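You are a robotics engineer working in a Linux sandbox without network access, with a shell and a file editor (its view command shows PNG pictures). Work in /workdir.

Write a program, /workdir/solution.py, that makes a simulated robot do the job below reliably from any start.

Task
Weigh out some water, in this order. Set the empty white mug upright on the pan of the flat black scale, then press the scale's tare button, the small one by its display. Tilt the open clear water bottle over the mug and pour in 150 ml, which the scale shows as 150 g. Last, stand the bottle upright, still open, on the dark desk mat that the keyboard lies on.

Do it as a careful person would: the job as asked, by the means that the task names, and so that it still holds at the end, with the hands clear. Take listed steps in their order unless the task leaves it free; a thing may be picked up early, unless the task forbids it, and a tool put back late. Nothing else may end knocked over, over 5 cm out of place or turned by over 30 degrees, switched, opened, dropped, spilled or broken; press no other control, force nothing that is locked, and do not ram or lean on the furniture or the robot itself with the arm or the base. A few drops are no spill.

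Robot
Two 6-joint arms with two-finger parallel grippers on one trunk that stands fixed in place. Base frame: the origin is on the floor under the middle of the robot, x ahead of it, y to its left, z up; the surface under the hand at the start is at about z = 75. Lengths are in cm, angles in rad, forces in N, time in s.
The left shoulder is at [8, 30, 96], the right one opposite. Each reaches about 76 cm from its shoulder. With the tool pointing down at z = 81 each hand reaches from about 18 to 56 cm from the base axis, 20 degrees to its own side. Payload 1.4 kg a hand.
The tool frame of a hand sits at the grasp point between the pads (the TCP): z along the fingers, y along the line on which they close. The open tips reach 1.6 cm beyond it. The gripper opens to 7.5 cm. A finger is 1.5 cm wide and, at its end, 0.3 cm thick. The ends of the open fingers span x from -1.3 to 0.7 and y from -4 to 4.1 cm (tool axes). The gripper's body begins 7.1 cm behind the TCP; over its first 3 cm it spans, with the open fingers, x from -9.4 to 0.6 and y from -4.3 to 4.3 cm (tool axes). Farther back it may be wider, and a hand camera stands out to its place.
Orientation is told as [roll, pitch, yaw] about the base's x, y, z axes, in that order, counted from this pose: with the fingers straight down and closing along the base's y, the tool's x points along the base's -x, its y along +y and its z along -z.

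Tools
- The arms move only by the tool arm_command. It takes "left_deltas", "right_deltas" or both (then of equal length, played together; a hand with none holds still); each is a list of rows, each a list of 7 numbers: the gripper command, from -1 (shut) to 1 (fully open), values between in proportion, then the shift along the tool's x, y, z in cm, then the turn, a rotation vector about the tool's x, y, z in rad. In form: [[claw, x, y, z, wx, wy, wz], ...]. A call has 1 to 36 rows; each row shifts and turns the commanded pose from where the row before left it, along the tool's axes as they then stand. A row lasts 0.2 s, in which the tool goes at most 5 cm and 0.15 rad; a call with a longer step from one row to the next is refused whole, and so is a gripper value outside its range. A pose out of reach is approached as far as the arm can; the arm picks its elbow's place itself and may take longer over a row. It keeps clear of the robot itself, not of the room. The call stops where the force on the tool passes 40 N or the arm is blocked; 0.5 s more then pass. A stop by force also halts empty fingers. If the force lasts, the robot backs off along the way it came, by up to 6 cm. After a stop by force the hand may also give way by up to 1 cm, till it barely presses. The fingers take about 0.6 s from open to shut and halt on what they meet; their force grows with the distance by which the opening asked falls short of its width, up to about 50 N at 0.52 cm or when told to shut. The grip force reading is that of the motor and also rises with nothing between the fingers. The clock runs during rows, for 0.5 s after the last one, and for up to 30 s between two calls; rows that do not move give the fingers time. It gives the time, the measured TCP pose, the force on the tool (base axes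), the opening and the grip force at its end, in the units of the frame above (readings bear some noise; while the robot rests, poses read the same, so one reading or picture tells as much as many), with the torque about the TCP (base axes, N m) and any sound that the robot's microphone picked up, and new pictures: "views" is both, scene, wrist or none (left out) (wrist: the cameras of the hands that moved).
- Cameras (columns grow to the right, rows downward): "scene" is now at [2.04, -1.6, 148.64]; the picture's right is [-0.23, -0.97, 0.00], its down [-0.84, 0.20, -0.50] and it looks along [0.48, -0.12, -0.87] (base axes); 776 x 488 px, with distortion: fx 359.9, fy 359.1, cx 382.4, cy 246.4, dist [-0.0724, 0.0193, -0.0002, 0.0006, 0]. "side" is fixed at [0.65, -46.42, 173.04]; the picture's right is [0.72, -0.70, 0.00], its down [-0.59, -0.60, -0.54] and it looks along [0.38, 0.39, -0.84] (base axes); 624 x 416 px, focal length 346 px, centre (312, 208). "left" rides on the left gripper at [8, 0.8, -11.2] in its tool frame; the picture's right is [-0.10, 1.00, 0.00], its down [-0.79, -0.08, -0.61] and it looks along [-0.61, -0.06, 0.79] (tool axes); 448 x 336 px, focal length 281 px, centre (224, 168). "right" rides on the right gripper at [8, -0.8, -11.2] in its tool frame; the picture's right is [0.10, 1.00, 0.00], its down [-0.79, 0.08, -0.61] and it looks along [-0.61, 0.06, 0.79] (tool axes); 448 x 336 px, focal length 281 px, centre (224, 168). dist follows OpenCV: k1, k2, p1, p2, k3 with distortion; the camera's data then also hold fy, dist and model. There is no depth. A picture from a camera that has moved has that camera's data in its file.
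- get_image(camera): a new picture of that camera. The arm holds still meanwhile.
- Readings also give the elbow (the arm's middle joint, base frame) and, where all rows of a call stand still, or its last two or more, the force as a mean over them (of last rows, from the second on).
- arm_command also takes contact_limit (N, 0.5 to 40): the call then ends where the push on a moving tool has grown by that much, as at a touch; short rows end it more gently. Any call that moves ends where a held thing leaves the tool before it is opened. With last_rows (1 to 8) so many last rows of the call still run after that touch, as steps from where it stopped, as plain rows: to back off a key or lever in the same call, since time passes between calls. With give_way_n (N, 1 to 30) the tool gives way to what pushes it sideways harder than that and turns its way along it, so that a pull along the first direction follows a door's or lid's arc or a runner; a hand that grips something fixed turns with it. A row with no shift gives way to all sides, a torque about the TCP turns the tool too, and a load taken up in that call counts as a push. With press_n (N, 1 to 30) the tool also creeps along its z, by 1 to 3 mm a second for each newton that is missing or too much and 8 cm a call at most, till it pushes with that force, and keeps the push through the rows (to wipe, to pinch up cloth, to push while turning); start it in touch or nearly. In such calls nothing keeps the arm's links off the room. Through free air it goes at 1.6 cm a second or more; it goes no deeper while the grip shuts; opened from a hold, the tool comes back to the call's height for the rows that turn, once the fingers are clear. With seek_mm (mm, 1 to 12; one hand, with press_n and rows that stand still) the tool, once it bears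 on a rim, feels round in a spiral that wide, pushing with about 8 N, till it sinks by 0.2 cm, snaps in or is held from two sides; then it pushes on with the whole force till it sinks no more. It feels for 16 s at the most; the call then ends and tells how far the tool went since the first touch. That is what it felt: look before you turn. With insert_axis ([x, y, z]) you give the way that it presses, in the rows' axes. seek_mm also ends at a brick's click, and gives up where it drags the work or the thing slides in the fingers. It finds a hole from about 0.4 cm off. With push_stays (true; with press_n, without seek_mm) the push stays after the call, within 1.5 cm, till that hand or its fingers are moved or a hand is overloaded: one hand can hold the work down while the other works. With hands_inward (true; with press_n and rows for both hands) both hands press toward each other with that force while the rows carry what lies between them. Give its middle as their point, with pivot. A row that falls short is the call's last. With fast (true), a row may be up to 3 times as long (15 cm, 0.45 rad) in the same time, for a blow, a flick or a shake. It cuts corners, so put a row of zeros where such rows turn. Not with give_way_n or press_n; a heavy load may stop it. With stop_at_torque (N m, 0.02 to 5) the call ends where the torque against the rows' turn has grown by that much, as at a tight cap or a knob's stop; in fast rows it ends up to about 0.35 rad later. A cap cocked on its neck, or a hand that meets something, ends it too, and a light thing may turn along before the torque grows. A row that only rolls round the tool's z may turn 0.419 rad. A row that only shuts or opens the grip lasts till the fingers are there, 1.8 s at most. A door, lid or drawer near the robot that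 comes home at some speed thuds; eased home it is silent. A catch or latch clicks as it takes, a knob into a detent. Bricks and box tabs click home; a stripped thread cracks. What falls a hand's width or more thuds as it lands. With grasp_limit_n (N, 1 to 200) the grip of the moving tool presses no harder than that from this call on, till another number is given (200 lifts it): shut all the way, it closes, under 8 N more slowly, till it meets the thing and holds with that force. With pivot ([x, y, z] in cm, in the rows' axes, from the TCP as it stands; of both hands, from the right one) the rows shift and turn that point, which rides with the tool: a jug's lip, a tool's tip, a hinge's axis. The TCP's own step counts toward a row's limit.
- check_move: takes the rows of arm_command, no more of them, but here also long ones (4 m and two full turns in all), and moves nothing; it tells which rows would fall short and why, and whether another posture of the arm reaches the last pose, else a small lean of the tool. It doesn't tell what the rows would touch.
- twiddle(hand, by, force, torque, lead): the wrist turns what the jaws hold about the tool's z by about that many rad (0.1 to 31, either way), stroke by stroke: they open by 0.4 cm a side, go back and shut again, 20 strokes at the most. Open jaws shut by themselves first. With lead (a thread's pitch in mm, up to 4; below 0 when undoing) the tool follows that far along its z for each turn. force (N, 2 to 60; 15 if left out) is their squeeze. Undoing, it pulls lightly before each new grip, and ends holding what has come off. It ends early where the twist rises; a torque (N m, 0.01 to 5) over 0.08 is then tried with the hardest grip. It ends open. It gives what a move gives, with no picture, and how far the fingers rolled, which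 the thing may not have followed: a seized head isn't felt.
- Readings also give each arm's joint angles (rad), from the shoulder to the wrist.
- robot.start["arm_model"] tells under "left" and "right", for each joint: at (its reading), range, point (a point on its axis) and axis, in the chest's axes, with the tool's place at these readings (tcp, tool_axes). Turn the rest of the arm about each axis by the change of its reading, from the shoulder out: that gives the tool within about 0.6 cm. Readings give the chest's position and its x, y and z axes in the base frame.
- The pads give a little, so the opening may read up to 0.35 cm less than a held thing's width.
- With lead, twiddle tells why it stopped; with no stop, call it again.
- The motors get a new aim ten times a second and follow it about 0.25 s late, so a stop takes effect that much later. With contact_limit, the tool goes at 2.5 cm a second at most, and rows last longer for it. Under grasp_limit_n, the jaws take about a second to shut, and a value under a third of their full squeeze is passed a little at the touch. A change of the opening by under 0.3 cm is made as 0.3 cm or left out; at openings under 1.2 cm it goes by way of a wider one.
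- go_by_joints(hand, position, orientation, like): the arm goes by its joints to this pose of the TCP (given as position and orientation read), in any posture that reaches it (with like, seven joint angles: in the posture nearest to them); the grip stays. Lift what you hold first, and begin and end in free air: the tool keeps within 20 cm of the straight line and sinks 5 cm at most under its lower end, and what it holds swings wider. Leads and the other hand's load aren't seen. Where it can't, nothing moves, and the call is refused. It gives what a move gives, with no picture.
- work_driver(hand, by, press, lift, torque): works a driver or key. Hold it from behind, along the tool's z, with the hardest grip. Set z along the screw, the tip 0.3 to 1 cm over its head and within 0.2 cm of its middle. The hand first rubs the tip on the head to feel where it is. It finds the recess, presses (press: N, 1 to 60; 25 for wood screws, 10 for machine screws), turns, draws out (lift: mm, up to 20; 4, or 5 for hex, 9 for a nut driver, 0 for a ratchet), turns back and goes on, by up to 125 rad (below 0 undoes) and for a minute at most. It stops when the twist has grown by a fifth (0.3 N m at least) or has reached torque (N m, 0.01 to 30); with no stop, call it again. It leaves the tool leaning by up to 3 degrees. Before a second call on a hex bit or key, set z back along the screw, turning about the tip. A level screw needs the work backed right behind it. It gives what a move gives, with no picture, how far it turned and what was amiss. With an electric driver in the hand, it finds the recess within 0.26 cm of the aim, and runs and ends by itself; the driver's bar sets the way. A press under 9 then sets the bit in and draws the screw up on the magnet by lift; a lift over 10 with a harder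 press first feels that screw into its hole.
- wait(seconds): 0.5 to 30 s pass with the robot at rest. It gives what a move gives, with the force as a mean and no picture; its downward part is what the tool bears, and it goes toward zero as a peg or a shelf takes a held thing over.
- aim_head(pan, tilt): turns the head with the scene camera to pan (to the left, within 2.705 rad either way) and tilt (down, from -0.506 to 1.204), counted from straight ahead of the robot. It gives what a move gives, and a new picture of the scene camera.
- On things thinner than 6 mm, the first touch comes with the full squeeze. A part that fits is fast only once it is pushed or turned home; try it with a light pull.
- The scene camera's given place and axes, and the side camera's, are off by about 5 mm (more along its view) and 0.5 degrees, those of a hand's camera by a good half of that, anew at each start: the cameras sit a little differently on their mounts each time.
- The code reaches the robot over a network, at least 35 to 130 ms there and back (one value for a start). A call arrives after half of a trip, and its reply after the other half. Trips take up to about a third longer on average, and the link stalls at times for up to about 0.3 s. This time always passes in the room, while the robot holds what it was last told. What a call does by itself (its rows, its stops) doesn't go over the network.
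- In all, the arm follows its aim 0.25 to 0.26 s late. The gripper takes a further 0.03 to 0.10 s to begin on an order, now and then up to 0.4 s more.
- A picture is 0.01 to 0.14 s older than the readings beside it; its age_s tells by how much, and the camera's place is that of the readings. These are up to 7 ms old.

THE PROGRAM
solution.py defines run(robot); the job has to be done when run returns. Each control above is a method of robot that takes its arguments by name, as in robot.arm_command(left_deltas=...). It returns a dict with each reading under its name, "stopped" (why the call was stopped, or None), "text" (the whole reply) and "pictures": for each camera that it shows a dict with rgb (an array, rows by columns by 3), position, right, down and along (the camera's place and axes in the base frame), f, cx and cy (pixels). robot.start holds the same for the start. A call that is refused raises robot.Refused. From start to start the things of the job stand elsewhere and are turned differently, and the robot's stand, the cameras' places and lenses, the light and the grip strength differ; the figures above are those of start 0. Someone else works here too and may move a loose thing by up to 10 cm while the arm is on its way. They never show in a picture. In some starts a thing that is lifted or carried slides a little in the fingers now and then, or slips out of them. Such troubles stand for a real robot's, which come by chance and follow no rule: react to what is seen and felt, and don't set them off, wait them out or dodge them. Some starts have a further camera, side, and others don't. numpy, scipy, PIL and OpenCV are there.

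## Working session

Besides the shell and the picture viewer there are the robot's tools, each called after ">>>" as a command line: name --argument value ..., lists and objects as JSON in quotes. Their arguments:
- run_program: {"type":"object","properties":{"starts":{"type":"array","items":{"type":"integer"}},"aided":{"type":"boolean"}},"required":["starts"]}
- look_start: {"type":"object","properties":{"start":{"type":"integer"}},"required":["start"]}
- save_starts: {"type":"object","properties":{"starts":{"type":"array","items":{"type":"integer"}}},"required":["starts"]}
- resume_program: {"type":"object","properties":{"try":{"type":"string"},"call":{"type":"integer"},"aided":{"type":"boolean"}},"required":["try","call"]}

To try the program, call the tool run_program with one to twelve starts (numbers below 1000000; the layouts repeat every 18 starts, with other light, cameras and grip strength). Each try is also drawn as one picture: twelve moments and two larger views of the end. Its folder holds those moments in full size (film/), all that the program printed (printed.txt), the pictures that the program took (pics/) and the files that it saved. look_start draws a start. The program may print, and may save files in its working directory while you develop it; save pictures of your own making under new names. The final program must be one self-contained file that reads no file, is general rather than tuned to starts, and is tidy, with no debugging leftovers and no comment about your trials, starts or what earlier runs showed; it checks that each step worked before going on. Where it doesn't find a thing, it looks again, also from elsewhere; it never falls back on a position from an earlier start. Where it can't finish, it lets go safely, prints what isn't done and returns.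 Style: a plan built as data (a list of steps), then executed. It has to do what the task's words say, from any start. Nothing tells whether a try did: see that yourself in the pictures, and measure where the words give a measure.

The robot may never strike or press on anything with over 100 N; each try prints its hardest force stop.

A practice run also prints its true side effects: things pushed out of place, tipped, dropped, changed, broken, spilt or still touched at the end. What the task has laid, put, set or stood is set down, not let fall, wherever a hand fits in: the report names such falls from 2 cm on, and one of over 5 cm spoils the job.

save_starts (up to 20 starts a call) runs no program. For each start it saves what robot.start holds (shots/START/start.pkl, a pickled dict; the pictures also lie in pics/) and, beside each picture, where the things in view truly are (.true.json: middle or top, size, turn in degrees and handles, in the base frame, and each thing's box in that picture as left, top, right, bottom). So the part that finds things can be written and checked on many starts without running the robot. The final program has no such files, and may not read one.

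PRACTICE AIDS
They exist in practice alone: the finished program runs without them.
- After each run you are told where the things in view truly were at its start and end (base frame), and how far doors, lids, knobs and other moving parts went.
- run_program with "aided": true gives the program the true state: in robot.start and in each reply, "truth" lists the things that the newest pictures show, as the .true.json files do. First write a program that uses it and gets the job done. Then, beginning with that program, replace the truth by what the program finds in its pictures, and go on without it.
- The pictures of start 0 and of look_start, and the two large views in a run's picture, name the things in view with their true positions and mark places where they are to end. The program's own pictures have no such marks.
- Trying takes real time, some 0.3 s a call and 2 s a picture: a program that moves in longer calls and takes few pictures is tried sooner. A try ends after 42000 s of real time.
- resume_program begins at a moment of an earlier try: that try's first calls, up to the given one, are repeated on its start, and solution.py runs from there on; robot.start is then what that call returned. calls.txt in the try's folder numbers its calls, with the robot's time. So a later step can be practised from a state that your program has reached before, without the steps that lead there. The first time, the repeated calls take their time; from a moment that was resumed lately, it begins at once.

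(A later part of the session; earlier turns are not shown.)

>>> run_program --starts '[235,236,237,238,239,241,242,243,244,245,246,247]'

```text
start 235: the program ran to its end; ended at 198 s after 185 calls; force stops 0; side effects: none; picture: runs/025_start235/film.png
truly, at the start (base frame, cm): mug middle [47.3, -23.6, 79.7], turned -47.0 degrees; parts scale pan top [44.8, -1.0, 76.8], turned -90.0 degrees; parts scale tare button middle [34.4, -6.5, 76.9], slid to -0.0 (shut 0.0, open 0.2); water bottle middle [42.4, 16.8, 85.6], turned -88.0 degrees; desk mat middle [65.9, 36.5, 75.1], turned -93.0 degrees; lid middle [35.0, 35.0, 75.6], turned -90.0 degrees; space bar middle [62.4, 45.8, 76.2], slid to -0.0 (shut 0.0, open 0.2); Alt Gr key middle [65.5, 40.8, 76.2], slid to -0.0 (shut 0.0, open 0.2); right Ctrl key middle [66.7, 39.0, 76.2], slid to -0.0 (shut 0.0, open 0.2); left arrow key middle [67.3, 37.2, 76.2], slid to -0.0 (shut 0.0, open 0.2); Alt key middle [59.4, 50.6, 76.2], slid to -0.0 (shut 0.0, open 0.2); Menu key middle [58.4, 52.2, 76.1], slid to -0.0 (shut 0.0, open 0.2); down arrow key middle [68.2, 35.6, 76.2], slid to -0.0 (shut 0.0, open 0.2); parts scale middle [43.0, -1.0, 75.9], turned -90.0 degrees; N key middle [64.9, 45.2, 76.4], slid to -0.0 (shut 0.0, open 0.2); B key middle [63.9, 46.7, 76.4], slid to -0.0 (shut 0.0, open 0.2)
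truly, at the end (base frame, cm): mug middle [44.0, -0.6, 81.5], turned -155.0 degrees; parts scale pan top [44.8, -1.0, 76.8], turned -90.0 degrees; parts scale tare button middle [34.4, -6.5, 76.9], slid to -0.0 (shut 0.0, open 0.2); water bottle middle [64.0, 24.8, 85.9], turned -89.0 degrees; desk mat middle [65.9, 36.5, 75.1], turned -93.0 degrees
truly, parts that move: parts scale tare button slides from 0 (shut) to 2 (open) mm: -0 at the start, -0 to 2 on the way, -0 at the end; space bar slides from 0 (shut) to 2 (open) mm: -0 at the start, -0 to -0 on the way, -0 at the end; Alt Gr key slides from 0 (shut) to 2 (open) mm: -0 at the start, -0 to -0 on the way, -0 at the end; right Ctrl key slides from 0 (shut) to 2 (open) mm: -0 at the start, -0 to -0 on the way, -0 at the end; left arrow key slides from 0 (shut) to 2 (open) mm: -0 at the start, -0 to -0 on the way, -0 at the end; Alt key slides from 0 (shut) to 2 (open) mm: -0 at the start, -0 to -0 on the way, -0 at the end; Menu key slides from 0 (shut) to 2 (open) mm: -0 at the start, -0 to -0 on the way, -0 at the end; down arrow key slides from 0 (shut) to 2 (open) mm: -0 at the start, -0 to -0 on the way, -0 at the end
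Done; the scale shows 149 g.

start 236: the program ran to its end; ended at 211 s after 177 calls; force stops 0; side effects: none; picture: runs/025_start236/film.png
truly, at the start (base frame, cm): mug middle [36.2, -27.8, 79.7], turned -82.0 degrees; parts scale pan top [44.8, -1.0, 76.8], turned -90.0 degrees; parts scale tare button middle [34.4, -6.5, 76.9], slid to -0.0 (shut 0.0, open 0.2); water bottle middle [34.7, 13.6, 85.6], turned 134.0 degrees; desk mat middle [65.9, 36.5, 75.1], turned -93.0 degrees; lid middle [35.0, 35.0, 75.6], turned -90.0 degrees; space bar middle [62.4, 45.8, 76.2], slid to -0.0 (shut 0.0, open 0.2); Alt Gr key middle [65.5, 40.8, 76.2], slid to -0.0 (shut 0.0, open 0.2); Alt key middle [59.4, 50.6, 76.2], slid to -0.0 (shut 0.0, open 0.2); right Ctrl key middle [66.7, 39.0, 76.2], slid to -0.0 (shut 0.0, open 0.2); left arrow key middle [67.3, 37.2, 76.2], slid to -0.0 (shut 0.0, open 0.2); Menu key middle [58.4, 52.2, 76.1], slid to -0.0 (shut 0.0, open 0.2); down arrow key middle [68.2, 35.6, 76.2], slid to -0.0 (shut 0.0, open 0.2); parts scale middle [43.0, -1.0, 75.9], turned -90.0 degrees; N key middle [64.9, 45.2, 76.4], slid to -0.0 (shut 0.0, open 0.2); B key middle [63.9, 46.7, 76.4], slid to -0.0 (shut 0.0, open 0.2)
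truly, at the end (base frame, cm): mug middle [44.4, -3.3, 81.5], turned -66.0 degrees; parts scale pan top [44.8, -1.0, 76.8], turned -90.0 degrees; parts scale tare button middle [34.4, -6.5, 76.9], slid to -0.0 (shut 0.0, open 0.2); water bottle middle [58.7, 25.9, 85.9], turned 130.0 degrees; desk mat middle [65.9, 36.5, 75.1], turned -93.0 degrees
truly, parts that move: parts scale tare button slides from 0 (shut) to 2 (open) mm: -0 at the start, -0 to 2 on the way, -0 at the end; space bar slides from 0 (shut) to 2 (open) mm: -0 at the start, -0 to -0 on the way, -0 at the end; Alt Gr key slides from 0 (shut) to 2 (open) mm: -0 at the start, -0 to -0 on the way, -0 at the end; Alt key slides from 0 (shut) to 2 (open) mm: -0 at the start, -0 to -0 on the way, -0 at the end; right Ctrl key slides from 0 (shut) to 2 (open) mm: -0 at the start, -0 to -0 on the way, -0 at the end; left arrow key slides from 0 (shut) to 2 (open) mm: -0 at the start, -0 to -0 on the way, -0 at the end; Menu key slides from 0 (shut) to 2 (open) mm: -0 at the start, -0 to -0 on the way, -0 at the end; down arrow key slides from 0 (shut) to 2 (open) mm: -0 at the start, -0 to -0 on the way, -0 at the end
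Done; the scale shows 150 g.

start 237: the program ran to its end; ended at 186 s after 181 calls; force stops 0; side effects: none; picture: runs/025_start237/film.png
truly, at the start (base frame, cm): mug middle [46.4, -31.2, 79.7], turned -120.0 degrees; parts scale pan top [54.8, -1.0, 76.8], turned -90.0 degrees; parts scale tare button middle [44.4, -6.5, 76.9], slid to -0.0 (shut 0.0, open 0.2); water bottle middle [38.9, 27.2, 85.6], turned 48.0 degrees; desk mat middle [75.9, 36.5, 75.1], turned -93.0 degrees; lid middle [45.0, 35.0, 75.6], turned -90.0 degrees; space bar middle [72.4, 45.8, 76.2], slid to -0.0 (shut 0.0, open 0.2); Alt Gr key middle [75.5, 40.8, 76.2], slid to -0.0 (shut 0.0, open 0.2); right Ctrl key middle [76.7, 39.0, 76.2], slid to -0.0 (shut 0.0, open 0.2); left arrow key middle [77.3, 37.2, 76.2], slid to -0.0 (shut 0.0, open 0.2); Alt key middle [69.4, 50.6, 76.2], slid to -0.0 (shut 0.0, open 0.2); Menu key middle [68.4, 52.2, 76.1], slid to -0.0 (shut 0.0, open 0.2); N key middle [74.9, 45.2, 76.4], slid to -0.0 (shut 0.0, open 0.2); B key middle [73.9, 46.7, 76.4], slid to -0.0 (shut 0.0, open 0.2); M key middle [75.9, 43.6, 76.4], slid to -0.0 (shut 0.0, open 0.2); V key middle [72.9, 48.3, 76.4], slid to -0.0 (shut 0.0, open 0.2)
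truly, at the end (base frame, cm): mug middle [53.8, -2.3, 81.5], turned -103.0 degrees; parts scale pan top [54.8, -1.0, 76.8], turned -90.0 degrees; parts scale tare button middle [44.4, -6.5, 76.9], slid to -0.0 (shut 0.0, open 0.2); water bottle middle [69.9, 25.9, 85.9], turned 42.0 degrees; desk mat middle [75.9, 36.5, 75.1], turned -93.0 degrees
truly, parts that move: parts scale tare button slides from 0 (shut) to 2 (open) mm: -0 at the start, -0 to 2 on the way, -0 at the end; space bar slides from 0 (shut) to 2 (open) mm: -0 at the start, -0 to -0 on the way, -0 at the end; Alt Gr key slides from 0 (shut) to 2 (open) mm: -0 at the start, -0 to -0 on the way, -0 at the end; right Ctrl key slides from 0 (shut) to 2 (open) mm: -0 at the start, -0 to -0 on the way, -0 at the end; left arrow key slides from 0 (shut) to 2 (open) mm: -0 at the start, -0 to -0 on the way, -0 at the end; Alt key slides from 0 (shut) to 2 (open) mm: -0 at the start, -0 to -0 on the way, -0 at the end; Menu key slides from 0 (shut) to 2 (open) mm: -0 at the start, -0 to -0 on the way, -0 at the end; N key slides from 0 (shut) to 2 (open) mm: -0 at the start, -0 to -0 on the way, -0 at the end
Done; the scale shows 150 g.

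start 238: the program ran to its end; ended at 202 s after 175 calls; force stops 0; side effects: none; picture: runs/025_start238/film.png
truly, at the start (base frame, cm): mug middle [42.8, -24.7, 79.7], turned 158.0 degrees; parts scale pan top [49.8, -6.0, 76.8], turned -90.0 degrees; parts scale tare button middle [39.4, -11.5, 76.9], slid to -0.0 (shut 0.0, open 0.2); water bottle middle [49.4, 15.1, 85.6], turned -69.0 degrees; desk mat middle [70.9, 31.5, 75.1], turned -93.0 degrees; lid middle [40.0, 30.0, 75.6], turned -90.0 degrees; parts scale middle [48.0, -6.0, 75.9], turned -90.0 degrees; Alt key middle [64.4, 45.6, 76.2], slid to -0.0 (shut 0.0, open 0.2); Menu key middle [63.4, 47.2, 76.1], slid to -0.0 (shut 0.0, open 0.2); FN key middle [62.4, 48.8, 76.1], slid to -0.0 (shut 0.0, open 0.2); space bar middle [67.4, 40.8, 76.2], slid to -0.0 (shut 0.0, open 0.2); left Ctrl key middle [61.3, 50.6, 76.1], slid to -0.0 (shut 0.0, open 0.2); X key middle [65.9, 46.5, 76.4], slid to -0.0 (shut 0.0, open 0.2); Z key middle [64.9, 48.1, 76.4], slid to -0.0 (shut 0.0, open 0.2); C key middle [66.9, 44.9, 76.4], slid to -0.0 (shut 0.0, open 0.2); V key middle [67.9, 43.3, 76.4], slid to -0.0 (shut 0.0, open 0.2)
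truly, at the end (base frame, cm): mug middle [49.9, -7.4, 81.5], turned -88.0 degrees; parts scale pan top [49.8, -6.0, 76.8], turned -90.0 degrees; parts scale tare button middle [39.4, -11.5, 76.9], slid to -0.0 (shut 0.0, open 0.2); water bottle middle [65.1, 20.9, 85.9], turned -72.0 degrees; desk mat middle [70.9, 31.5, 75.1], turned -93.0 degrees
truly, parts that move: parts scale tare button slides from 0 (shut) to 2 (open) mm: -0 at the start, -0 to 2 on the way, -0 at the end; Alt key slides from 0 (shut) to 2 (open) mm: -0 at the start, -0 to -0 on the way, -0 at the end; Menu key slides from 0 (shut) to 2 (open) mm: -0 at the start, -0 to -0 on the way, -0 at the end; FN key slides from 0 (shut) to 2 (open) mm: -0 at the start, -0 to -0 on the way, -0 at the end; space bar slides from 0 (shut) to 2 (open) mm: -0 at the start, -0 to -0 on the way, -0 at the end; left Ctrl key slides from 0 (shut) to 2 (open) mm: -0 at the start, -0 to -0 on the way, -0 at the end; X key slides from 0 (shut) to 2 (open) mm: -0 at the start, -0 to -0 on the way, -0 at the end; Z key slides from 0 (shut) to 2 (open) mm: -0 at the start, -0 to -0 on the way, -0 at the end
Done; the scale shows 148 g.

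start 239: the program ran to its end; ended at 186 s after 181 calls; force stops 0; side effects: none; picture: runs/025_start239/film.png
truly, at the start (base frame, cm): mug middle [53.1, -20.6, 79.7], turned 57.0 degrees; parts scale pan top [49.8, -1.0, 76.8], turned -90.0 degrees; parts scale tare button middle [39.4, -6.5, 76.9], slid to -0.0 (shut 0.0, open 0.2); water bottle middle [45.5, 21.2, 85.6], turned 2.0 degrees; desk mat middle [70.9, 36.5, 75.1], turned -93.0 degrees; lid middle [40.0, 35.0, 75.6], turned -90.0 degrees; parts scale middle [48.0, -1.0, 75.9], turned -90.0 degrees; space bar middle [67.4, 45.8, 76.2], slid to -0.0 (shut 0.0, open 0.2); Alt key middle [64.4, 50.6, 76.2], slid to -0.0 (shut 0.0, open 0.2); Menu key middle [63.4, 52.2, 76.1], slid to -0.0 (shut 0.0, open 0.2); Alt Gr key middle [70.5, 40.8, 76.2], slid to -0.0 (shut 0.0, open 0.2); FN key middle [62.4, 53.8, 76.1], slid to -0.0 (shut 0.0, open 0.2); right Ctrl key middle [71.7, 39.0, 76.2], slid to -0.0 (shut 0.0, open 0.2); left arrow key middle [72.3, 37.2, 76.2], slid to -0.0 (shut 0.0, open 0.2); left Ctrl key middle [61.3, 55.6, 76.1], slid to -0.0 (shut 0.0, open 0.2); V key middle [67.9, 48.3, 76.4], slid to -0.0 (shut 0.0, open 0.2)
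truly, at the end (base frame, cm): mug middle [50.9, 0.0, 81.5], turned 12.0 degrees; parts scale pan top [49.8, -1.0, 76.8], turned -90.0 degrees; parts scale tare button middle [39.4, -6.5, 76.9], slid to -0.0 (shut 0.0, open 0.2); water bottle middle [65.4, 26.1, 85.9], turned 2.0 degrees; desk mat middle [70.9, 36.6, 75.1], turned -93.0 degrees
truly, parts that move: parts scale tare button slides from 0 (shut) to 2 (open) mm: -0 at the start, -0 to 2 on the way, -0 at the end; space bar slides from 0 (shut) to 2 (open) mm: -0 at the start, -0 to -0 on the way, -0 at the end; Alt key slides from 0 (shut) to 2 (open) mm: -0 at the start, -0 to -0 on the way, -0 at the end; Menu key slides from 0 (shut) to 2 (open) mm: -0 at the start, -0 to -0 on the way, -0 at the end; Alt Gr key slides from 0 (shut) to 2 (open) mm: -0 at the start, -0 to -0 on the way, -0 at the end; FN key slides from 0 (shut) to 2 (open) mm: -0 at the start, -0 to -0 on the way, -0 at the end; right Ctrl key slides from 0 (shut) to 2 (open) mm: -0 at the start, -0 to -0 on the way, -0 at the end; left arrow key slides from 0 (shut) to 2 (open) mm: -0 at the start, -0 to -0 on the way, -0 at the end
Done; the scale shows 149 g.

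start 241: the program ran to its end; ended at 200 s after 197 calls; force stops 0; side effects: none; picture: runs/025_start241/film.png
truly, at the start (base frame, cm): mug middle [47.9, -31.2, 79.7], turned -32.0 degrees; parts scale pan top [49.8, -11.0, 76.8], turned -90.0 degrees; parts scale tare button middle [39.4, -16.5, 76.9], slid to -0.0 (shut 0.0, open 0.2); water bottle middle [37.1, 10.6, 85.6], turned 118.0 degrees; desk mat middle [70.9, 26.5, 75.1], turned -93.0 degrees; lid middle [40.0, 25.0, 75.6], turned -90.0 degrees; parts scale middle [48.0, -11.0, 75.9], turned -90.0 degrees; FN key middle [62.4, 43.8, 76.1], slid to -0.0 (shut 0.0, open 0.2); left Ctrl key middle [61.3, 45.6, 76.1], slid to -0.0 (shut 0.0, open 0.2); Menu key middle [63.4, 42.2, 76.1], slid to -0.0 (shut 0.0, open 0.2); Alt key middle [64.4, 40.6, 76.2], slid to -0.0 (shut 0.0, open 0.2); space bar middle [67.4, 35.8, 76.2], slid to -0.0 (shut 0.0, open 0.2); left Shift key middle [63.3, 45.7, 76.3], slid to -0.0 (shut 0.0, open 0.2); Z key middle [64.9, 43.1, 76.4], slid to -0.0 (shut 0.0, open 0.2); X key middle [65.9, 41.5, 76.4], slid to -0.0 (shut 0.0, open 0.2); C key middle [66.9, 39.9, 76.4], slid to -0.0 (shut 0.0, open 0.2)
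truly, at the end (base frame, cm): mug middle [51.8, -11.9, 81.5], turned -6.0 degrees; parts scale pan top [49.8, -11.0, 76.8], turned -90.0 degrees; parts scale tare button middle [39.4, -16.5, 76.9], slid to -0.0 (shut 0.0, open 0.2); water bottle middle [64.0, 15.3, 85.9], turned 143.0 degrees; desk mat middle [70.9, 26.6, 75.1], turned -93.0 degrees
truly, parts that move: parts scale tare button slides from 0 (shut) to 2 (open) mm: -0 at the start, -0 to 2 on the way, -0 at the end; FN key slides from 0 (shut) to 2 (open) mm: -0 at the start, -0 to -0 on the way, -0 at the end; left Ctrl key slides from 0 (shut) to 2 (open) mm: -0 at the start, -0 to -0 on the way, -0 at the end; Menu key slides from 0 (shut) to 2 (open) mm: -0 at the start, -0 to -0 on the way, -0 at the end; Alt key slides from 0 (shut) to 2 (open) mm: -0 at the start, -0 to -0 on the way, -0 at the end; space bar slides from 0 (shut) to 2 (open) mm: -0 at the start, -0 to -0 on the way, -0 at the end; left Shift key slides from 0 (shut) to 2 (open) mm: -0 at the start, -0 to -0 on the way, -0 at the end; Z key slides from 0 (shut) to 2 (open) mm: -0 at the start, -0 to -0 on the way, -0 at the end
Done; the scale shows 150 g.

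start 242: the program ran to its end; ended at 194 s after 189 calls; force stops 0; side effects: none; picture: runs/025_start242/film.png
truly, at the start (base frame, cm): mug middle [41.2, -28.3, 79.7], turned 0.0 degrees; parts scale pan top [44.8, -1.0, 76.8], turned -90.0 degrees; parts scale tare button middle [34.4, -6.5, 76.9], slid to -0.0 (shut 0.0, open 0.2); water bottle middle [30.9, 13.4, 85.6], turned 96.0 degrees; desk mat middle [65.9, 36.5, 75.1], turned -93.0 degrees; lid middle [35.0, 35.0, 75.6], turned -90.0 degrees; space bar middle [62.4, 45.8, 76.2], slid to -0.0 (shut 0.0, open 0.2); Alt Gr key middle [65.5, 40.8, 76.2], slid to -0.0 (shut 0.0, open 0.2); right Ctrl key middle [66.7, 39.0, 76.2], slid to -0.0 (shut 0.0, open 0.2); left arrow key middle [67.3, 37.2, 76.2], slid to -0.0 (shut 0.0, open 0.2); Alt key middle [59.4, 50.6, 76.2], slid to -0.0 (shut 0.0, open 0.2); parts scale middle [43.0, -1.0, 75.9], turned -90.0 degrees; down arrow key middle [68.2, 35.6, 76.2], slid to -0.0 (shut 0.0, open 0.2); Menu key middle [58.4, 52.2, 76.1], slid to -0.0 (shut 0.0, open 0.2); N key middle [64.9, 45.2, 76.4], slid to -0.0 (shut 0.0, open 0.2); B key middle [63.9, 46.7, 76.4], slid to -0.0 (shut 0.0, open 0.2)
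truly, at the end (base frame, cm): mug middle [45.7, 0.4, 81.5], turned 2.0 degrees; parts scale pan top [44.8, -1.0, 76.8], turned -90.0 degrees; parts scale tare button middle [34.4, -6.5, 76.9], slid to -0.0 (shut 0.0, open 0.2); water bottle middle [58.3, 27.9, 85.9], turned 119.0 degrees; desk mat middle [65.9, 36.5, 75.1], turned -93.0 degrees
truly, parts that move: parts scale tare button slides from 0 (shut) to 2 (open) mm: -0 at the start, -0 to 2 on the way, -0 at the end; space bar slides from 0 (shut) to 2 (open) mm: -0 at the start, -0 to -0 on the way, -0 at the end; Alt Gr key slides from 0 (shut) to 2 (open) mm: -0 at the start, -0 to -0 on the way, -0 at the end; right Ctrl key slides from 0 (shut) to 2 (open) mm: -0 at the start, -0 to -0 on the way, -0 at the end; left arrow key slides from 0 (shut) to 2 (open) mm: -0 at the start, -0 to -0 on the way, -0 at the end; Alt key slides from 0 (shut) to 2 (open) mm: -0 at the start, -0 to -0 on the way, -0 at the end; down arrow key slides from 0 (shut) to 2 (open) mm: -0 at the start, -0 to -0 on the way, -0 at the end; Menu key slides from 0 (shut) to 2 (open) mm: -0 at the start, -0 to -0 on the way, -0 at the end
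Done; the scale shows 151 g.

start 243: the program ran to its end; ended at 307 s after 244 calls; force stops 0; side effects: none; picture: runs/025_start243/film.png
truly, at the start (base frame, cm): mug middle [45.2, -19.9, 79.7], turned -142.0 degrees; parts scale pan top [44.8, -1.0, 76.8], turned -90.0 degrees; parts scale tare button middle [34.4, -6.5, 76.9], slid to -0.0 (shut 0.0, open 0.2); water bottle middle [39.3, 27.1, 85.6], turned -41.0 degrees; desk mat middle [65.9, 36.5, 75.1], turned -93.0 degrees; lid middle [35.0, 35.0, 75.6], turned -90.0 degrees; Alt Gr key middle [65.5, 40.8, 76.2], slid to -0.0 (shut 0.0, open 0.2); right Ctrl key middle [66.7, 39.0, 76.2], slid to -0.0 (shut 0.0, open 0.2); down arrow key middle [68.2, 35.6, 76.2], slid to -0.0 (shut 0.0, open 0.2); right arrow key middle [69.3, 34.0, 76.2], slid to -0.0 (shut 0.0, open 0.2); up arrow key middle [69.1, 36.1, 76.3], slid to -0.0 (shut 0.0, open 0.2); space bar middle [62.4, 45.8, 76.2], slid to -0.0 (shut 0.0, open 0.2); full stop key middle [67.9, 40.4, 76.4], slid to -0.0 (shut 0.0, open 0.2); Comma key middle [66.9, 42.0, 76.4], slid to -0.0 (shut 0.0, open 0.2); Slash key middle [68.9, 38.8, 76.4], slid to -0.0 (shut 0.0, open 0.2); M key middle [65.9, 43.6, 76.4], slid to -0.0 (shut 0.0, open 0.2)
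truly, at the end (base frame, cm): mug middle [44.2, -2.7, 81.5], turned -90.0 degrees; parts scale pan top [44.8, -1.0, 76.8], turned -90.0 degrees; parts scale tare button middle [34.4, -6.5, 76.9], slid to -0.0 (shut 0.0, open 0.2); water bottle middle [60.1, 22.8, 85.9], turned -56.0 degrees; desk mat middle [65.9, 36.5, 75.1], turned -93.0 degrees; lid middle [35.0, 35.0, 75.6], turned -90.0 degrees
truly, parts that move: parts scale tare button slides from 0 (shut) to 2 (open) mm: -0 at the start, -0 to 2 on the way, -0 at the end; Alt Gr key slides from 0 (shut) to 2 (open) mm: -0 at the start, -0 to -0 on the way, -0 at the end; right Ctrl key slides from 0 (shut) to 2 (open) mm: -0 at the start, -0 to -0 on the way, -0 at the end; down arrow key slides from 0 (shut) to 2 (open) mm: -0 at the start, -0 to -0 on the way, -0 at the end; right arrow key slides from 0 (shut) to 2 (open) mm: -0 at the start, -0 to -0 on the way, -0 at the end; up arrow key slides from 0 (shut) to 2 (open) mm: -0 at the start, -0 to -0 on the way, -0 at the end; space bar slides from 0 (shut) to 2 (open) mm: -0 at the start, -0 to -0 on the way, -0 at the end; full stop key slides from 0 (shut) to 2 (open) mm: -0 at the start, -0 to -0 on the way, -0 at the end
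Could not pour in 150 g: the pouring hand was stopped: stopped in row 1 (left hand): the arm was blocked; the commanded pose is now the measured one.
Done; the scale shows 151 g.

start 244: the program ran to its end; ended at 227 s after 196 calls; force stops 0; side effects: none; picture: runs/025_start244/film.png
truly, at the start (base frame, cm): mug middle [52.9, 8.7, 79.7], turned 123.0 degrees; parts scale pan top [39.5, 31.0, 76.8], turned -45.0 degrees; parts scale tare button middle [36.0, 19.7, 76.9], slid to -0.0 (shut 0.0, open 0.2); water bottle middle [17.0, 51.0, 85.6], turned 156.0 degrees; desk mat middle [27.8, 72.4, 75.1], turned -48.0 degrees; parts scale middle [38.2, 29.7, 75.9], turned -45.0 degrees; memory card middle [44.5, 51.3, 75.1], turned -5.0 degrees; memory card middle [47.7, 55.3, 75.1], turned -63.0 degrees; blue backup stick middle [55.7, 53.9, 75.4], turned 65.0 degrees; spare drive middle [52.2, 59.3, 75.1], turned -21.0 degrees; orange rescue stick middle [59.7, 56.5, 75.4], turned 30.0 degrees; lid middle [7.1, 49.5, 75.6], turned -45.0 degrees
truly, at the end (base frame, cm): mug middle [40.3, 32.5, 81.5], turned 79.0 degrees; parts scale pan top [39.5, 31.0, 76.8], turned -45.0 degrees; parts scale tare button middle [36.0, 19.7, 76.9], slid to -0.0 (shut 0.0, open 0.2); water bottle middle [36.0, 63.0, 85.9], turned 164.0 degrees; desk mat middle [27.8, 72.4, 75.1], turned -48.0 degrees; lid middle [7.1, 49.5, 75.6], turned -45.0 degrees
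truly, parts that move: parts scale tare button slides from 0 (shut) to 2 (open) mm: -0 at the start, -0 to -0 on the way, -0 at the end; top pedestal drawer slides from 0 (shut) to 455 (open) mm: 0 at the start, 0 to 0 on the way, 0 at the end; space bar slides from 0 (shut) to 2 (open) mm: -0 at the start, -0 to -0 on the way, -0 at the end; FN key slides from 0 (shut) to 2 (open) mm: -0 at the start, -0 to -0 on the way, -0 at the end; left Ctrl key slides from 0 (shut) to 2 (open) mm: -0 at the start, -0 to -0 on the way, -0 at the end; V key slides from 0 (shut) to 2 (open) mm: -0 at the start, -0 to -0 on the way, -0 at the end; Alt Gr key slides from 0 (shut) to 2 (open) mm: -0 at the start, -0 to -0 on the way, -0 at the end; B key slides from 0 (shut) to 2 (open) mm: -0 at the start, -0 to -0 on the way, -0 at the end
Done; the scale shows 151 g.

start 245: the program ran to its end; ended at 206 s after 195 calls; force stops 0; side effects: none; picture: runs/025_start245/film.png
truly, at the start (base frame, cm): mug middle [44.9, -40.7, 79.7], turned 25.0 degrees; parts scale pan top [49.8, -11.0, 76.8], turned -90.0 degrees; parts scale tare button middle [39.4, -16.5, 76.9], slid to -0.0 (shut 0.0, open 0.2); water bottle middle [36.2, 12.8, 85.6], turned 7.0 degrees; desk mat middle [70.9, 26.5, 75.1], turned -93.0 degrees; lid middle [40.0, 25.0, 75.6], turned -90.0 degrees; FN key middle [62.4, 43.8, 76.1], slid to -0.0 (shut 0.0, open 0.2); left Ctrl key middle [61.3, 45.6, 76.1], slid to -0.0 (shut 0.0, open 0.2); Menu key middle [63.4, 42.2, 76.1], slid to -0.0 (shut 0.0, open 0.2); Alt key middle [64.4, 40.6, 76.2], slid to -0.0 (shut 0.0, open 0.2); left Shift key middle [63.3, 45.7, 76.3], slid to -0.0 (shut 0.0, open 0.2); Z key middle [64.9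, 43.1, 76.4], slid to -0.0 (shut 0.0, open 0.2); space bar middle [67.4, 35.8, 76.2], slid to -0.0 (shut 0.0, open 0.2); X key middle [65.9, 41.5, 76.4], slid to -0.0 (shut 0.0, open 0.2); C key middle [66.9, 39.9, 76.4], slid to -0.0 (shut 0.0, open 0.2); V key middle [67.9, 38.3, 76.4], slid to -0.0 (shut 0.0, open 0.2)
truly, at the end (base frame, cm): mug middle [51.5, -12.2, 81.5], turned -22.0 degrees; parts scale pan top [49.8, -11.0, 76.8], turned -90.0 degrees; parts scale tare button middle [39.4, -16.5, 76.9], slid to -0.0 (shut 0.0, open 0.2); water bottle middle [65.1, 14.7, 85.9], turned 34.0 degrees; desk mat middle [70.9, 26.5, 75.1], turned -93.0 degrees
truly, parts that move: parts scale tare button slides from 0 (shut) to 2 (open) mm: -0 at the start, -0 to 1.8 on the way, -0 at the end; FN key slides from 0 (shut) to 2 (open) mm: -0 at the start, -0 to -0 on the way, -0 at the end; left Ctrl key slides from 0 (shut) to 2 (open) mm: -0 at the start, -0 to -0 on the way, -0 at the end; Menu key slides from 0 (shut) to 2 (open) mm: -0 at the start, -0 to -0 on the way, -0 at the end; Alt key slides from 0 (shut) to 2 (open) mm: -0 at the start, -0 to -0 on the way, -0 at the end; left Shift key slides from 0 (shut) to 2 (open) mm: -0 at the start, -0 to -0 on the way, -0 at the end; Z key slides from 0 (shut) to 2 (open) mm: -0 at the start, -0 to -0 on the way, -0 at the end; space bar slides from 0 (shut) to 2 (open) mm: -0 at the start, -0 to -0 on the way, -0 at the end
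Could not pick up the mug: the hand's camera does not see the mug where it should be.
Done; the scale shows 149 g.

start 246: the program ran to its end; ended at 209 s after 188 calls; force stops 0; side effects: none; picture: runs/025_start246/film.png
truly, at the start (base frame, cm): mug middle [57.9, -31.2, 79.7], turned -103.0 degrees; parts scale pan top [54.8, -6.0, 76.8], turned -90.0 degrees; parts scale tare button middle [44.4, -11.5, 76.9], slid to -0.0 (shut 0.0, open 0.2); water bottle middle [53.4, 10.3, 85.6], turned 137.0 degrees; desk mat middle [75.9, 31.5, 75.1], turned -93.0 degrees; lid middle [45.0, 30.0, 75.6], turned -90.0 degrees; Menu key middle [68.4, 47.2, 76.1], slid to -0.0 (shut 0.0, open 0.2); FN key middle [67.4, 48.8, 76.1], slid to -0.0 (shut 0.0, open 0.2); Alt key middle [69.4, 45.6, 76.2], slid to -0.0 (shut 0.0, open 0.2); left Ctrl key middle [66.3, 50.6, 76.1], slid to -0.0 (shut 0.0, open 0.2); space bar middle [72.4, 40.8, 76.2], slid to -0.0 (shut 0.0, open 0.2); Z key middle [69.9, 48.1, 76.4], slid to -0.0 (shut 0.0, open 0.2); X key middle [70.9, 46.5, 76.4], slid to -0.0 (shut 0.0, open 0.2); left Shift key middle [68.3, 50.7, 76.3], slid to -0.0 (shut 0.0, open 0.2); C key middle [71.9, 44.9, 76.4], slid to -0.0 (shut 0.0, open 0.2); V key middle [72.9, 43.3, 76.4], slid to -0.0 (shut 0.0, open 0.2)
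truly, at the end (base frame, cm): mug middle [54.4, -9.1, 81.5], turned -98.0 degrees; parts scale pan top [54.8, -6.0, 76.8], turned -90.0 degrees; parts scale tare button middle [44.4, -11.5, 76.9], slid to -0.0 (shut 0.0, open 0.2); water bottle middle [70.0, 19.6, 85.9], turned 134.0 degrees; desk mat middle [75.9, 31.6, 75.1], turned -93.0 degrees
truly, parts that move: parts scale tare button slides from 0 (shut) to 2 (open) mm: -0 at the start, -0 to 2 on the way, -0 at the end; Menu key slides from 0 (shut) to 2 (open) mm: -0 at the start, -0 to -0 on the way, -0 at the end; FN key slides from 0 (shut) to 2 (open) mm: -0 at the start, -0 to -0 on the way, -0 at the end; Alt key slides from 0 (shut) to 2 (open) mm: -0 at the start, -0 to -0 on the way, -0 at the end; left Ctrl key slides from 0 (shut) to 2 (open) mm: -0 at the start, -0 to -0 on the way, -0 at the end; space bar slides from 0 (shut) to 2 (open) mm: -0 at the start, -0 to -0 on the way, -0 at the end; Z key slides from 0 (shut) to 2 (open) mm: -0 at the start, -0 to -0 on the way, -0 at the end; X key slides from 0 (shut) to 2 (open) mm: -0 at the start, -0 to -0 on the way, -0 at the end
Done; the scale shows 151 g.

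start 247: the program ran to its end; ended at 215 s after 175 calls; force stops 0; side effects: none; picture: runs/025_start247/film.png
truly, at the start (base frame, cm): mug middle [45.4, -28.2, 79.7], turned 1.0 degrees; parts scale pan top [44.8, -6.0, 76.8], turned -90.0 degrees; parts scale tare button middle [34.4, -11.5, 76.9], slid to -0.0 (shut 0.0, open 0.2); water bottle middle [32.9, 16.0, 85.6], turned 12.0 degrees; desk mat middle [65.9, 31.5, 75.1], turned -93.0 degrees; lid middle [35.0, 30.0, 75.6], turned -90.0 degrees; parts scale middle [43.0, -6.0, 75.9], turned -90.0 degrees; space bar middle [62.4, 40.8, 76.2], slid to -0.0 (shut 0.0, open 0.2); Alt key middle [59.4, 45.6, 76.2], slid to -0.0 (shut 0.0, open 0.2); Menu key middle [58.4, 47.2, 76.1], slid to -0.0 (shut 0.0, open 0.2); FN key middle [57.4, 48.8, 76.1], slid to -0.0 (shut 0.0, open 0.2); Alt Gr key middle [65.5, 35.8, 76.2], slid to -0.0 (shut 0.0, open 0.2); left Ctrl key middle [56.3, 50.6, 76.1], slid to -0.0 (shut 0.0, open 0.2); V key middle [62.9, 43.3, 76.4], slid to -0.0 (shut 0.0, open 0.2); C key middle [61.9, 44.9, 76.4], slid to -0.0 (shut 0.0, open 0.2); B key middle [63.9, 41.7, 76.4], slid to -0.0 (shut 0.0, open 0.2)
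truly, at the end (base frame, cm): mug middle [46.4, -5.3, 81.5], turned 16.0 degrees; parts scale pan top [44.8, -6.0, 76.8], turned -90.0 degrees; parts scale tare button middle [34.4, -11.5, 76.9], slid to -0.0 (shut 0.0, open 0.2); water bottle middle [57.8, 21.6, 85.9], turned 26.0 degrees; desk mat middle [65.9, 31.6, 75.1], turned -93.0 degrees
truly, parts that move: parts scale tare button slides from 0 (shut) to 2 (open) mm: -0 at the start, -0 to 2 on the way, -0 at the end; space bar slides from 0 (shut) to 2 (open) mm: -0 at the start, -0 to -0 on the way, -0 at the end; Alt key slides from 0 (shut) to 2 (open) mm: -0 at the start, -0 to -0 on the way, -0 at the end; Menu key slides from 0 (shut) to 2 (open) mm: -0 at the start, -0 to -0 on the way, -0 at the end; FN key slides from 0 (shut) to 2 (open) mm: -0 at the start, -0 to -0 on the way, -0 at the end; Alt Gr key slides from 0 (shut) to 2 (open) mm: -0 at the start, -0 to -0 on the way, -0 at the end; left Ctrl key slides from 0 (shut) to 2 (open) mm: -0 at the start, -0 to -0 on the way, -0 at the end; V key slides from 0 (shut) to 2 (open) mm: -0 at the start, -0 to -0 on the way, -0 at the end
Could not pick up the mug: the hand's camera does not see the mug where it should be.
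Done; the scale shows 149 g.
```

```bash
cd /workdir/dev; cat lastdisp.py; python3 lastdisp.py 025; sed -n 25,75p ../runs/025_start244/calls.txt | cut -c1-170; ls ../runs/025_start244/pics | grep png | sed -n 1,40p | tr '\n' ' '
```

```text
import sys, glob, os, re, numpy as np, cv2
tiles=[]
for run in sorted(glob.glob('/workdir/runs/%s_*'%sys.argv[1])):
    P=sorted(glob.glob(run+'/pics/*.png'))
    wr=[p for p in P if re.search('_(left|right)',p)]
    last=wr[-1].split('_')[-1]; other='right.png' if last=='left.png' else 'left.png'
    p=[p for p in wr if p.endswith(other)][-1]
    im=cv2.imread(p); cv2.putText(im,run[-8:],(4,16),0,.6,(0,255,255),2); tiles.append(im)
while len(tiles)%4: tiles.append(tiles[0]*0)
cv2.imwrite('m1.png',np.vstack([np.hstack(tiles[i:i+4]) for i in range(0,len(tiles),4)]))
25 41.9 s arm_command
26 41.9 s get_image
27 42.0 s get_image
28 42.1 s get_image
29 44.1 s arm_command
30 45.2 s arm_command
31 46.4 s arm_command
32 48.8 s arm_command
33 49.7 s arm_command
34 49.8 s get_image
35 54.9 s arm_command
36 55.9 s arm_command
37 56.0 s get_image
38 62.8 s arm_command
39 62.9 s get_image
40 63.3 s get_image
41 65.0 s arm_command
42 65.7 s arm_command
43 65.8 s get_image
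44 66.8 s arm_command
45 69.3 s arm_command
46 71.0 s arm_command
47 72.6 s wait
48 72.6 s get_image
49 75.4 s arm_command
50 75.5 s get_image
51 76.0 s get_image
52 77.0 s arm_command
53 77.8 s arm_command
54 78.5 s arm_command
55 79.3 s arm_command
56 79.3 s get_image
57 80.8 s arm_command
58 81.7 s arm_command
59 81.8 s get_image
60 82.9 s arm_command
61 83.6 s arm_command
62 85.9 s arm_command
63 87.6 s arm_command
64 89.2 s wait
65 89.2 s get_image
66 89.7 s get_image
67 89.8 s get_image
68 98.9 s arm_command
69 103.7 s arm_command
70 111.1 s arm_command
71 111.1 s get_image
72 113.0 s wait
73 113.1 s get_image
74 114.5 s wait
75 114.5 s get_image
000_left.png 000_right.png 000_scene.png 000_side.png 006_scene.png 007_side.png 011_left.png 014_left.png 020_left.png 023_left.png 028_left.png 031_left.png 032_scene.png 033_side.png 040_left.png 044_left.png 047_left.png 048_left.png 051_left.png 057_left.png 060_left.png 061_left.png 066_left.png 070_left.png 077_left.png 078_scene.png 079_side.png 085_right.png 087_right.png 089_right.png 090_scene.png 091_side.png 093_left.png 096_left.png 099_left.png 104_left.png 107_left.png 111_left.png 112_right.png 117_left.png 
```

View /workdir/dev/m1.png

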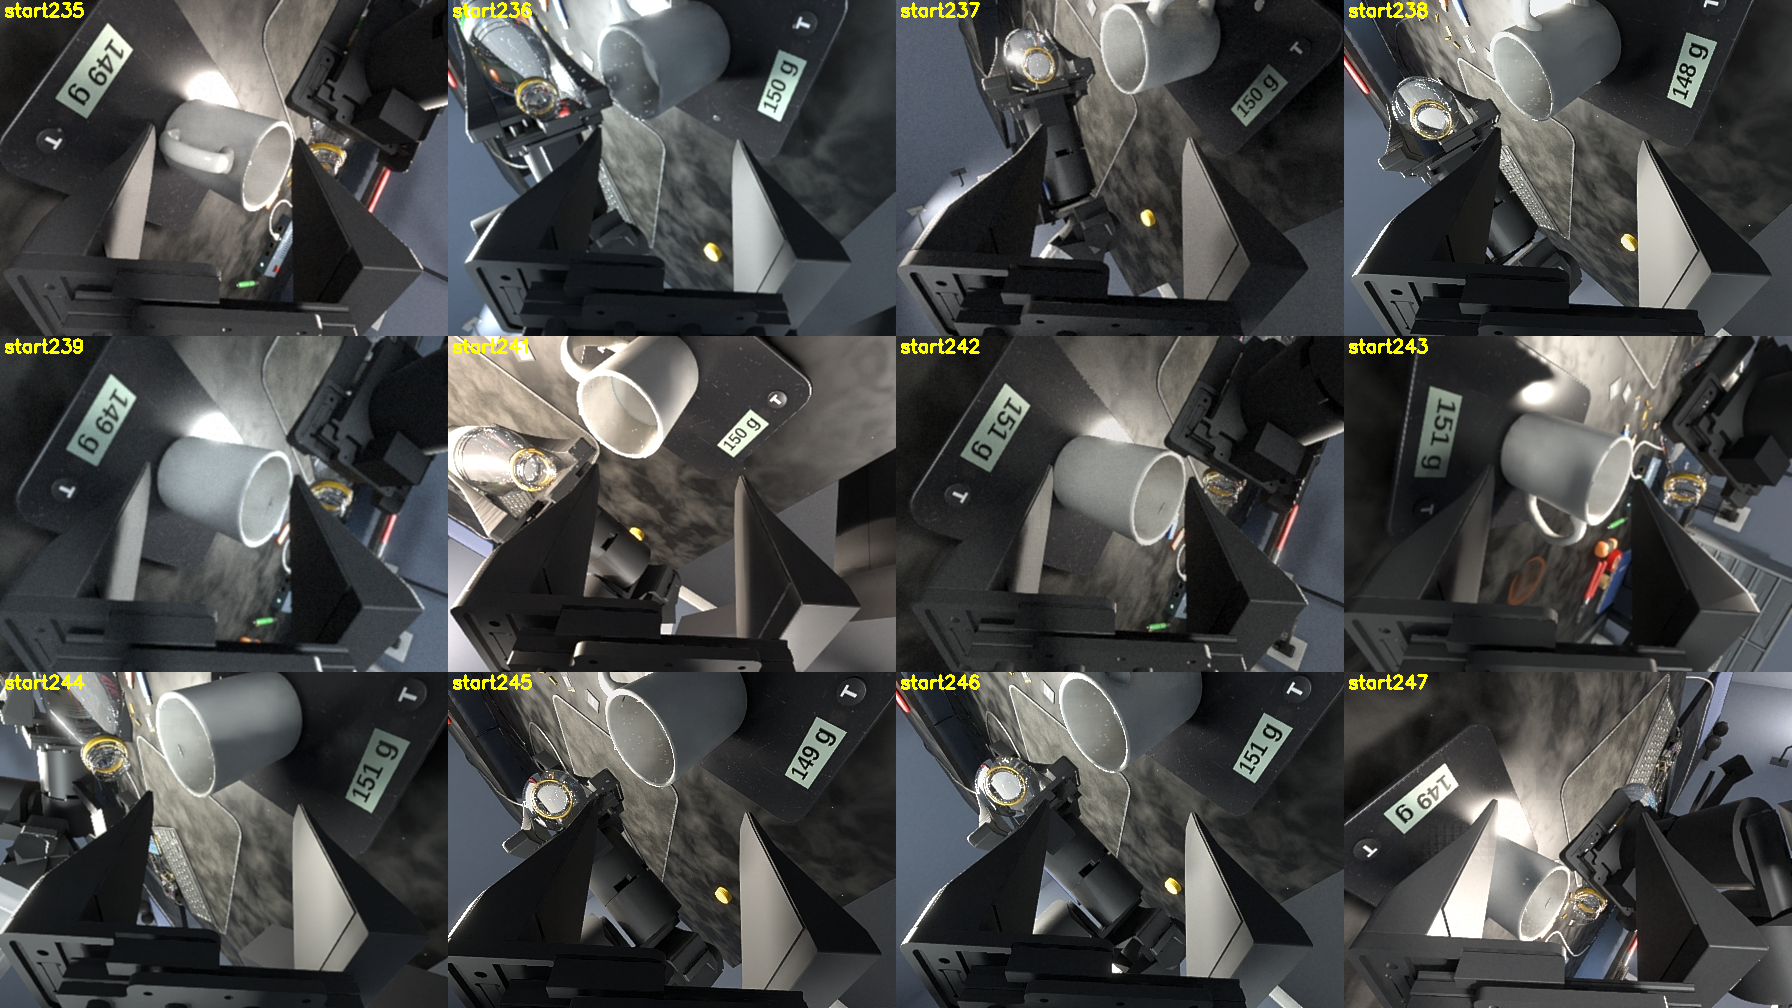

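```bash
cd /workdir/dev; python3 - <<'E'
import cv2,numpy as np
r='/workdir/runs/025_start244/pics/'
T=[]
for n in ('047_left','051_left','057_left','060_left','066_left','070_left','077_left','085_right'):
    im=cv2.imread(r+n+'.png'); cv2.putText(im,n,(4,16),0,.6,(0,255,255),2); T.append(im)
cv2.imwrite('m1.png',np.vstack([np.hstack(T[:4]),np.hstack(T[4:])]))
E
ls ../runs/025_start244; sed -n 95,175p ../runs/025_start243/calls.txt | tr '\n' ';' | sed 's/arm_command/A/g; s/get_image/I/g; s/ s / /g'; ls ../runs/025_start243/pics | grep png | sed -n 28,75p | tr '\n' ' '
```

```text
calls.txt
film
film.png
pics
printed.txt
solution.py
95 134.0 I;96 134.1 I;97 135.5 A;98 135.6 I;99 139.7 A;100 140.9 A;101 146.6 A;102 147.8 A;103 148.6 A;104 148.7 I;105 151.3 A;106 152.9 A;107 154.1 A;108 156.7 A;109 157.7 A;110 160.6 A;111 163.1 A;112 167.3 A;113 172.5 A;114 172.6 I;115 172.8 I;116 177.6 I;117 177.7 I;118 192.0 A;119 192.1 I;120 192.8 I;121 193.0 I;122 197.6 A;123 197.7 I;124 199.3 A;125 199.5 I;126 201.2 A;127 202.0 A;128 202.1 I;129 204.3 A;130 205.1 A;131 207.5 A;132 207.6 I;133 209.5 A;134 210.9 A;135 211.8 A;136 211.9 I;137 216.2 A;138 217.4 A;139 217.5 I;140 217.7 I;141 223.1 A;142 224.3 A;143 225.3 A;144 225.4 I;145 225.6 I;146 231.8 A;147 231.9 I;148 232.7 I;149 232.9 I;150 234.2 A;151 235.6 wait;152 235.7 I;153 237.1 wait;154 237.2 I;155 237.3 I;156 238.2 A;157 238.3 I;158 238.5 I;159 239.4 A;160 239.5 I;161 239.7 I;162 240.6 A;163 240.7 I;164 240.8 I;165 241.7 A;166 241.8 I;167 242.0 I;168 242.9 A;169 243.0 I;170 243.2 I;171 244.0 A;172 244.1 I;173 244.3 I;174 245.2 A;175 245.3 I;072_left.png 075_left.png 079_left.png 085_left.png 090_left.png 094_left.png 095_right.png 100_left.png 101_right.png 104_right.png 105_left.png 106_right.png 109_right.png 111_right.png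 112_right.png 115_left.png 122_left.png 134_scene.png 135_side.png 136_scene.png 137_side.png 140_right.png 141_scene.png 142_side.png 144_left.png 146_left.png 149_left.png 154_left.png 158_left.png 162_left.png 163_right.png 167_left.png 168_right.png 171_right.png 172_left.png 173_right.png 176_right.png 178_right.png 179_right.png 181_left.png 182_right.png 184_left.png 185_right.png 187_left.png 188_right.png 190_left.png 191_right.png 193_left.png 
```

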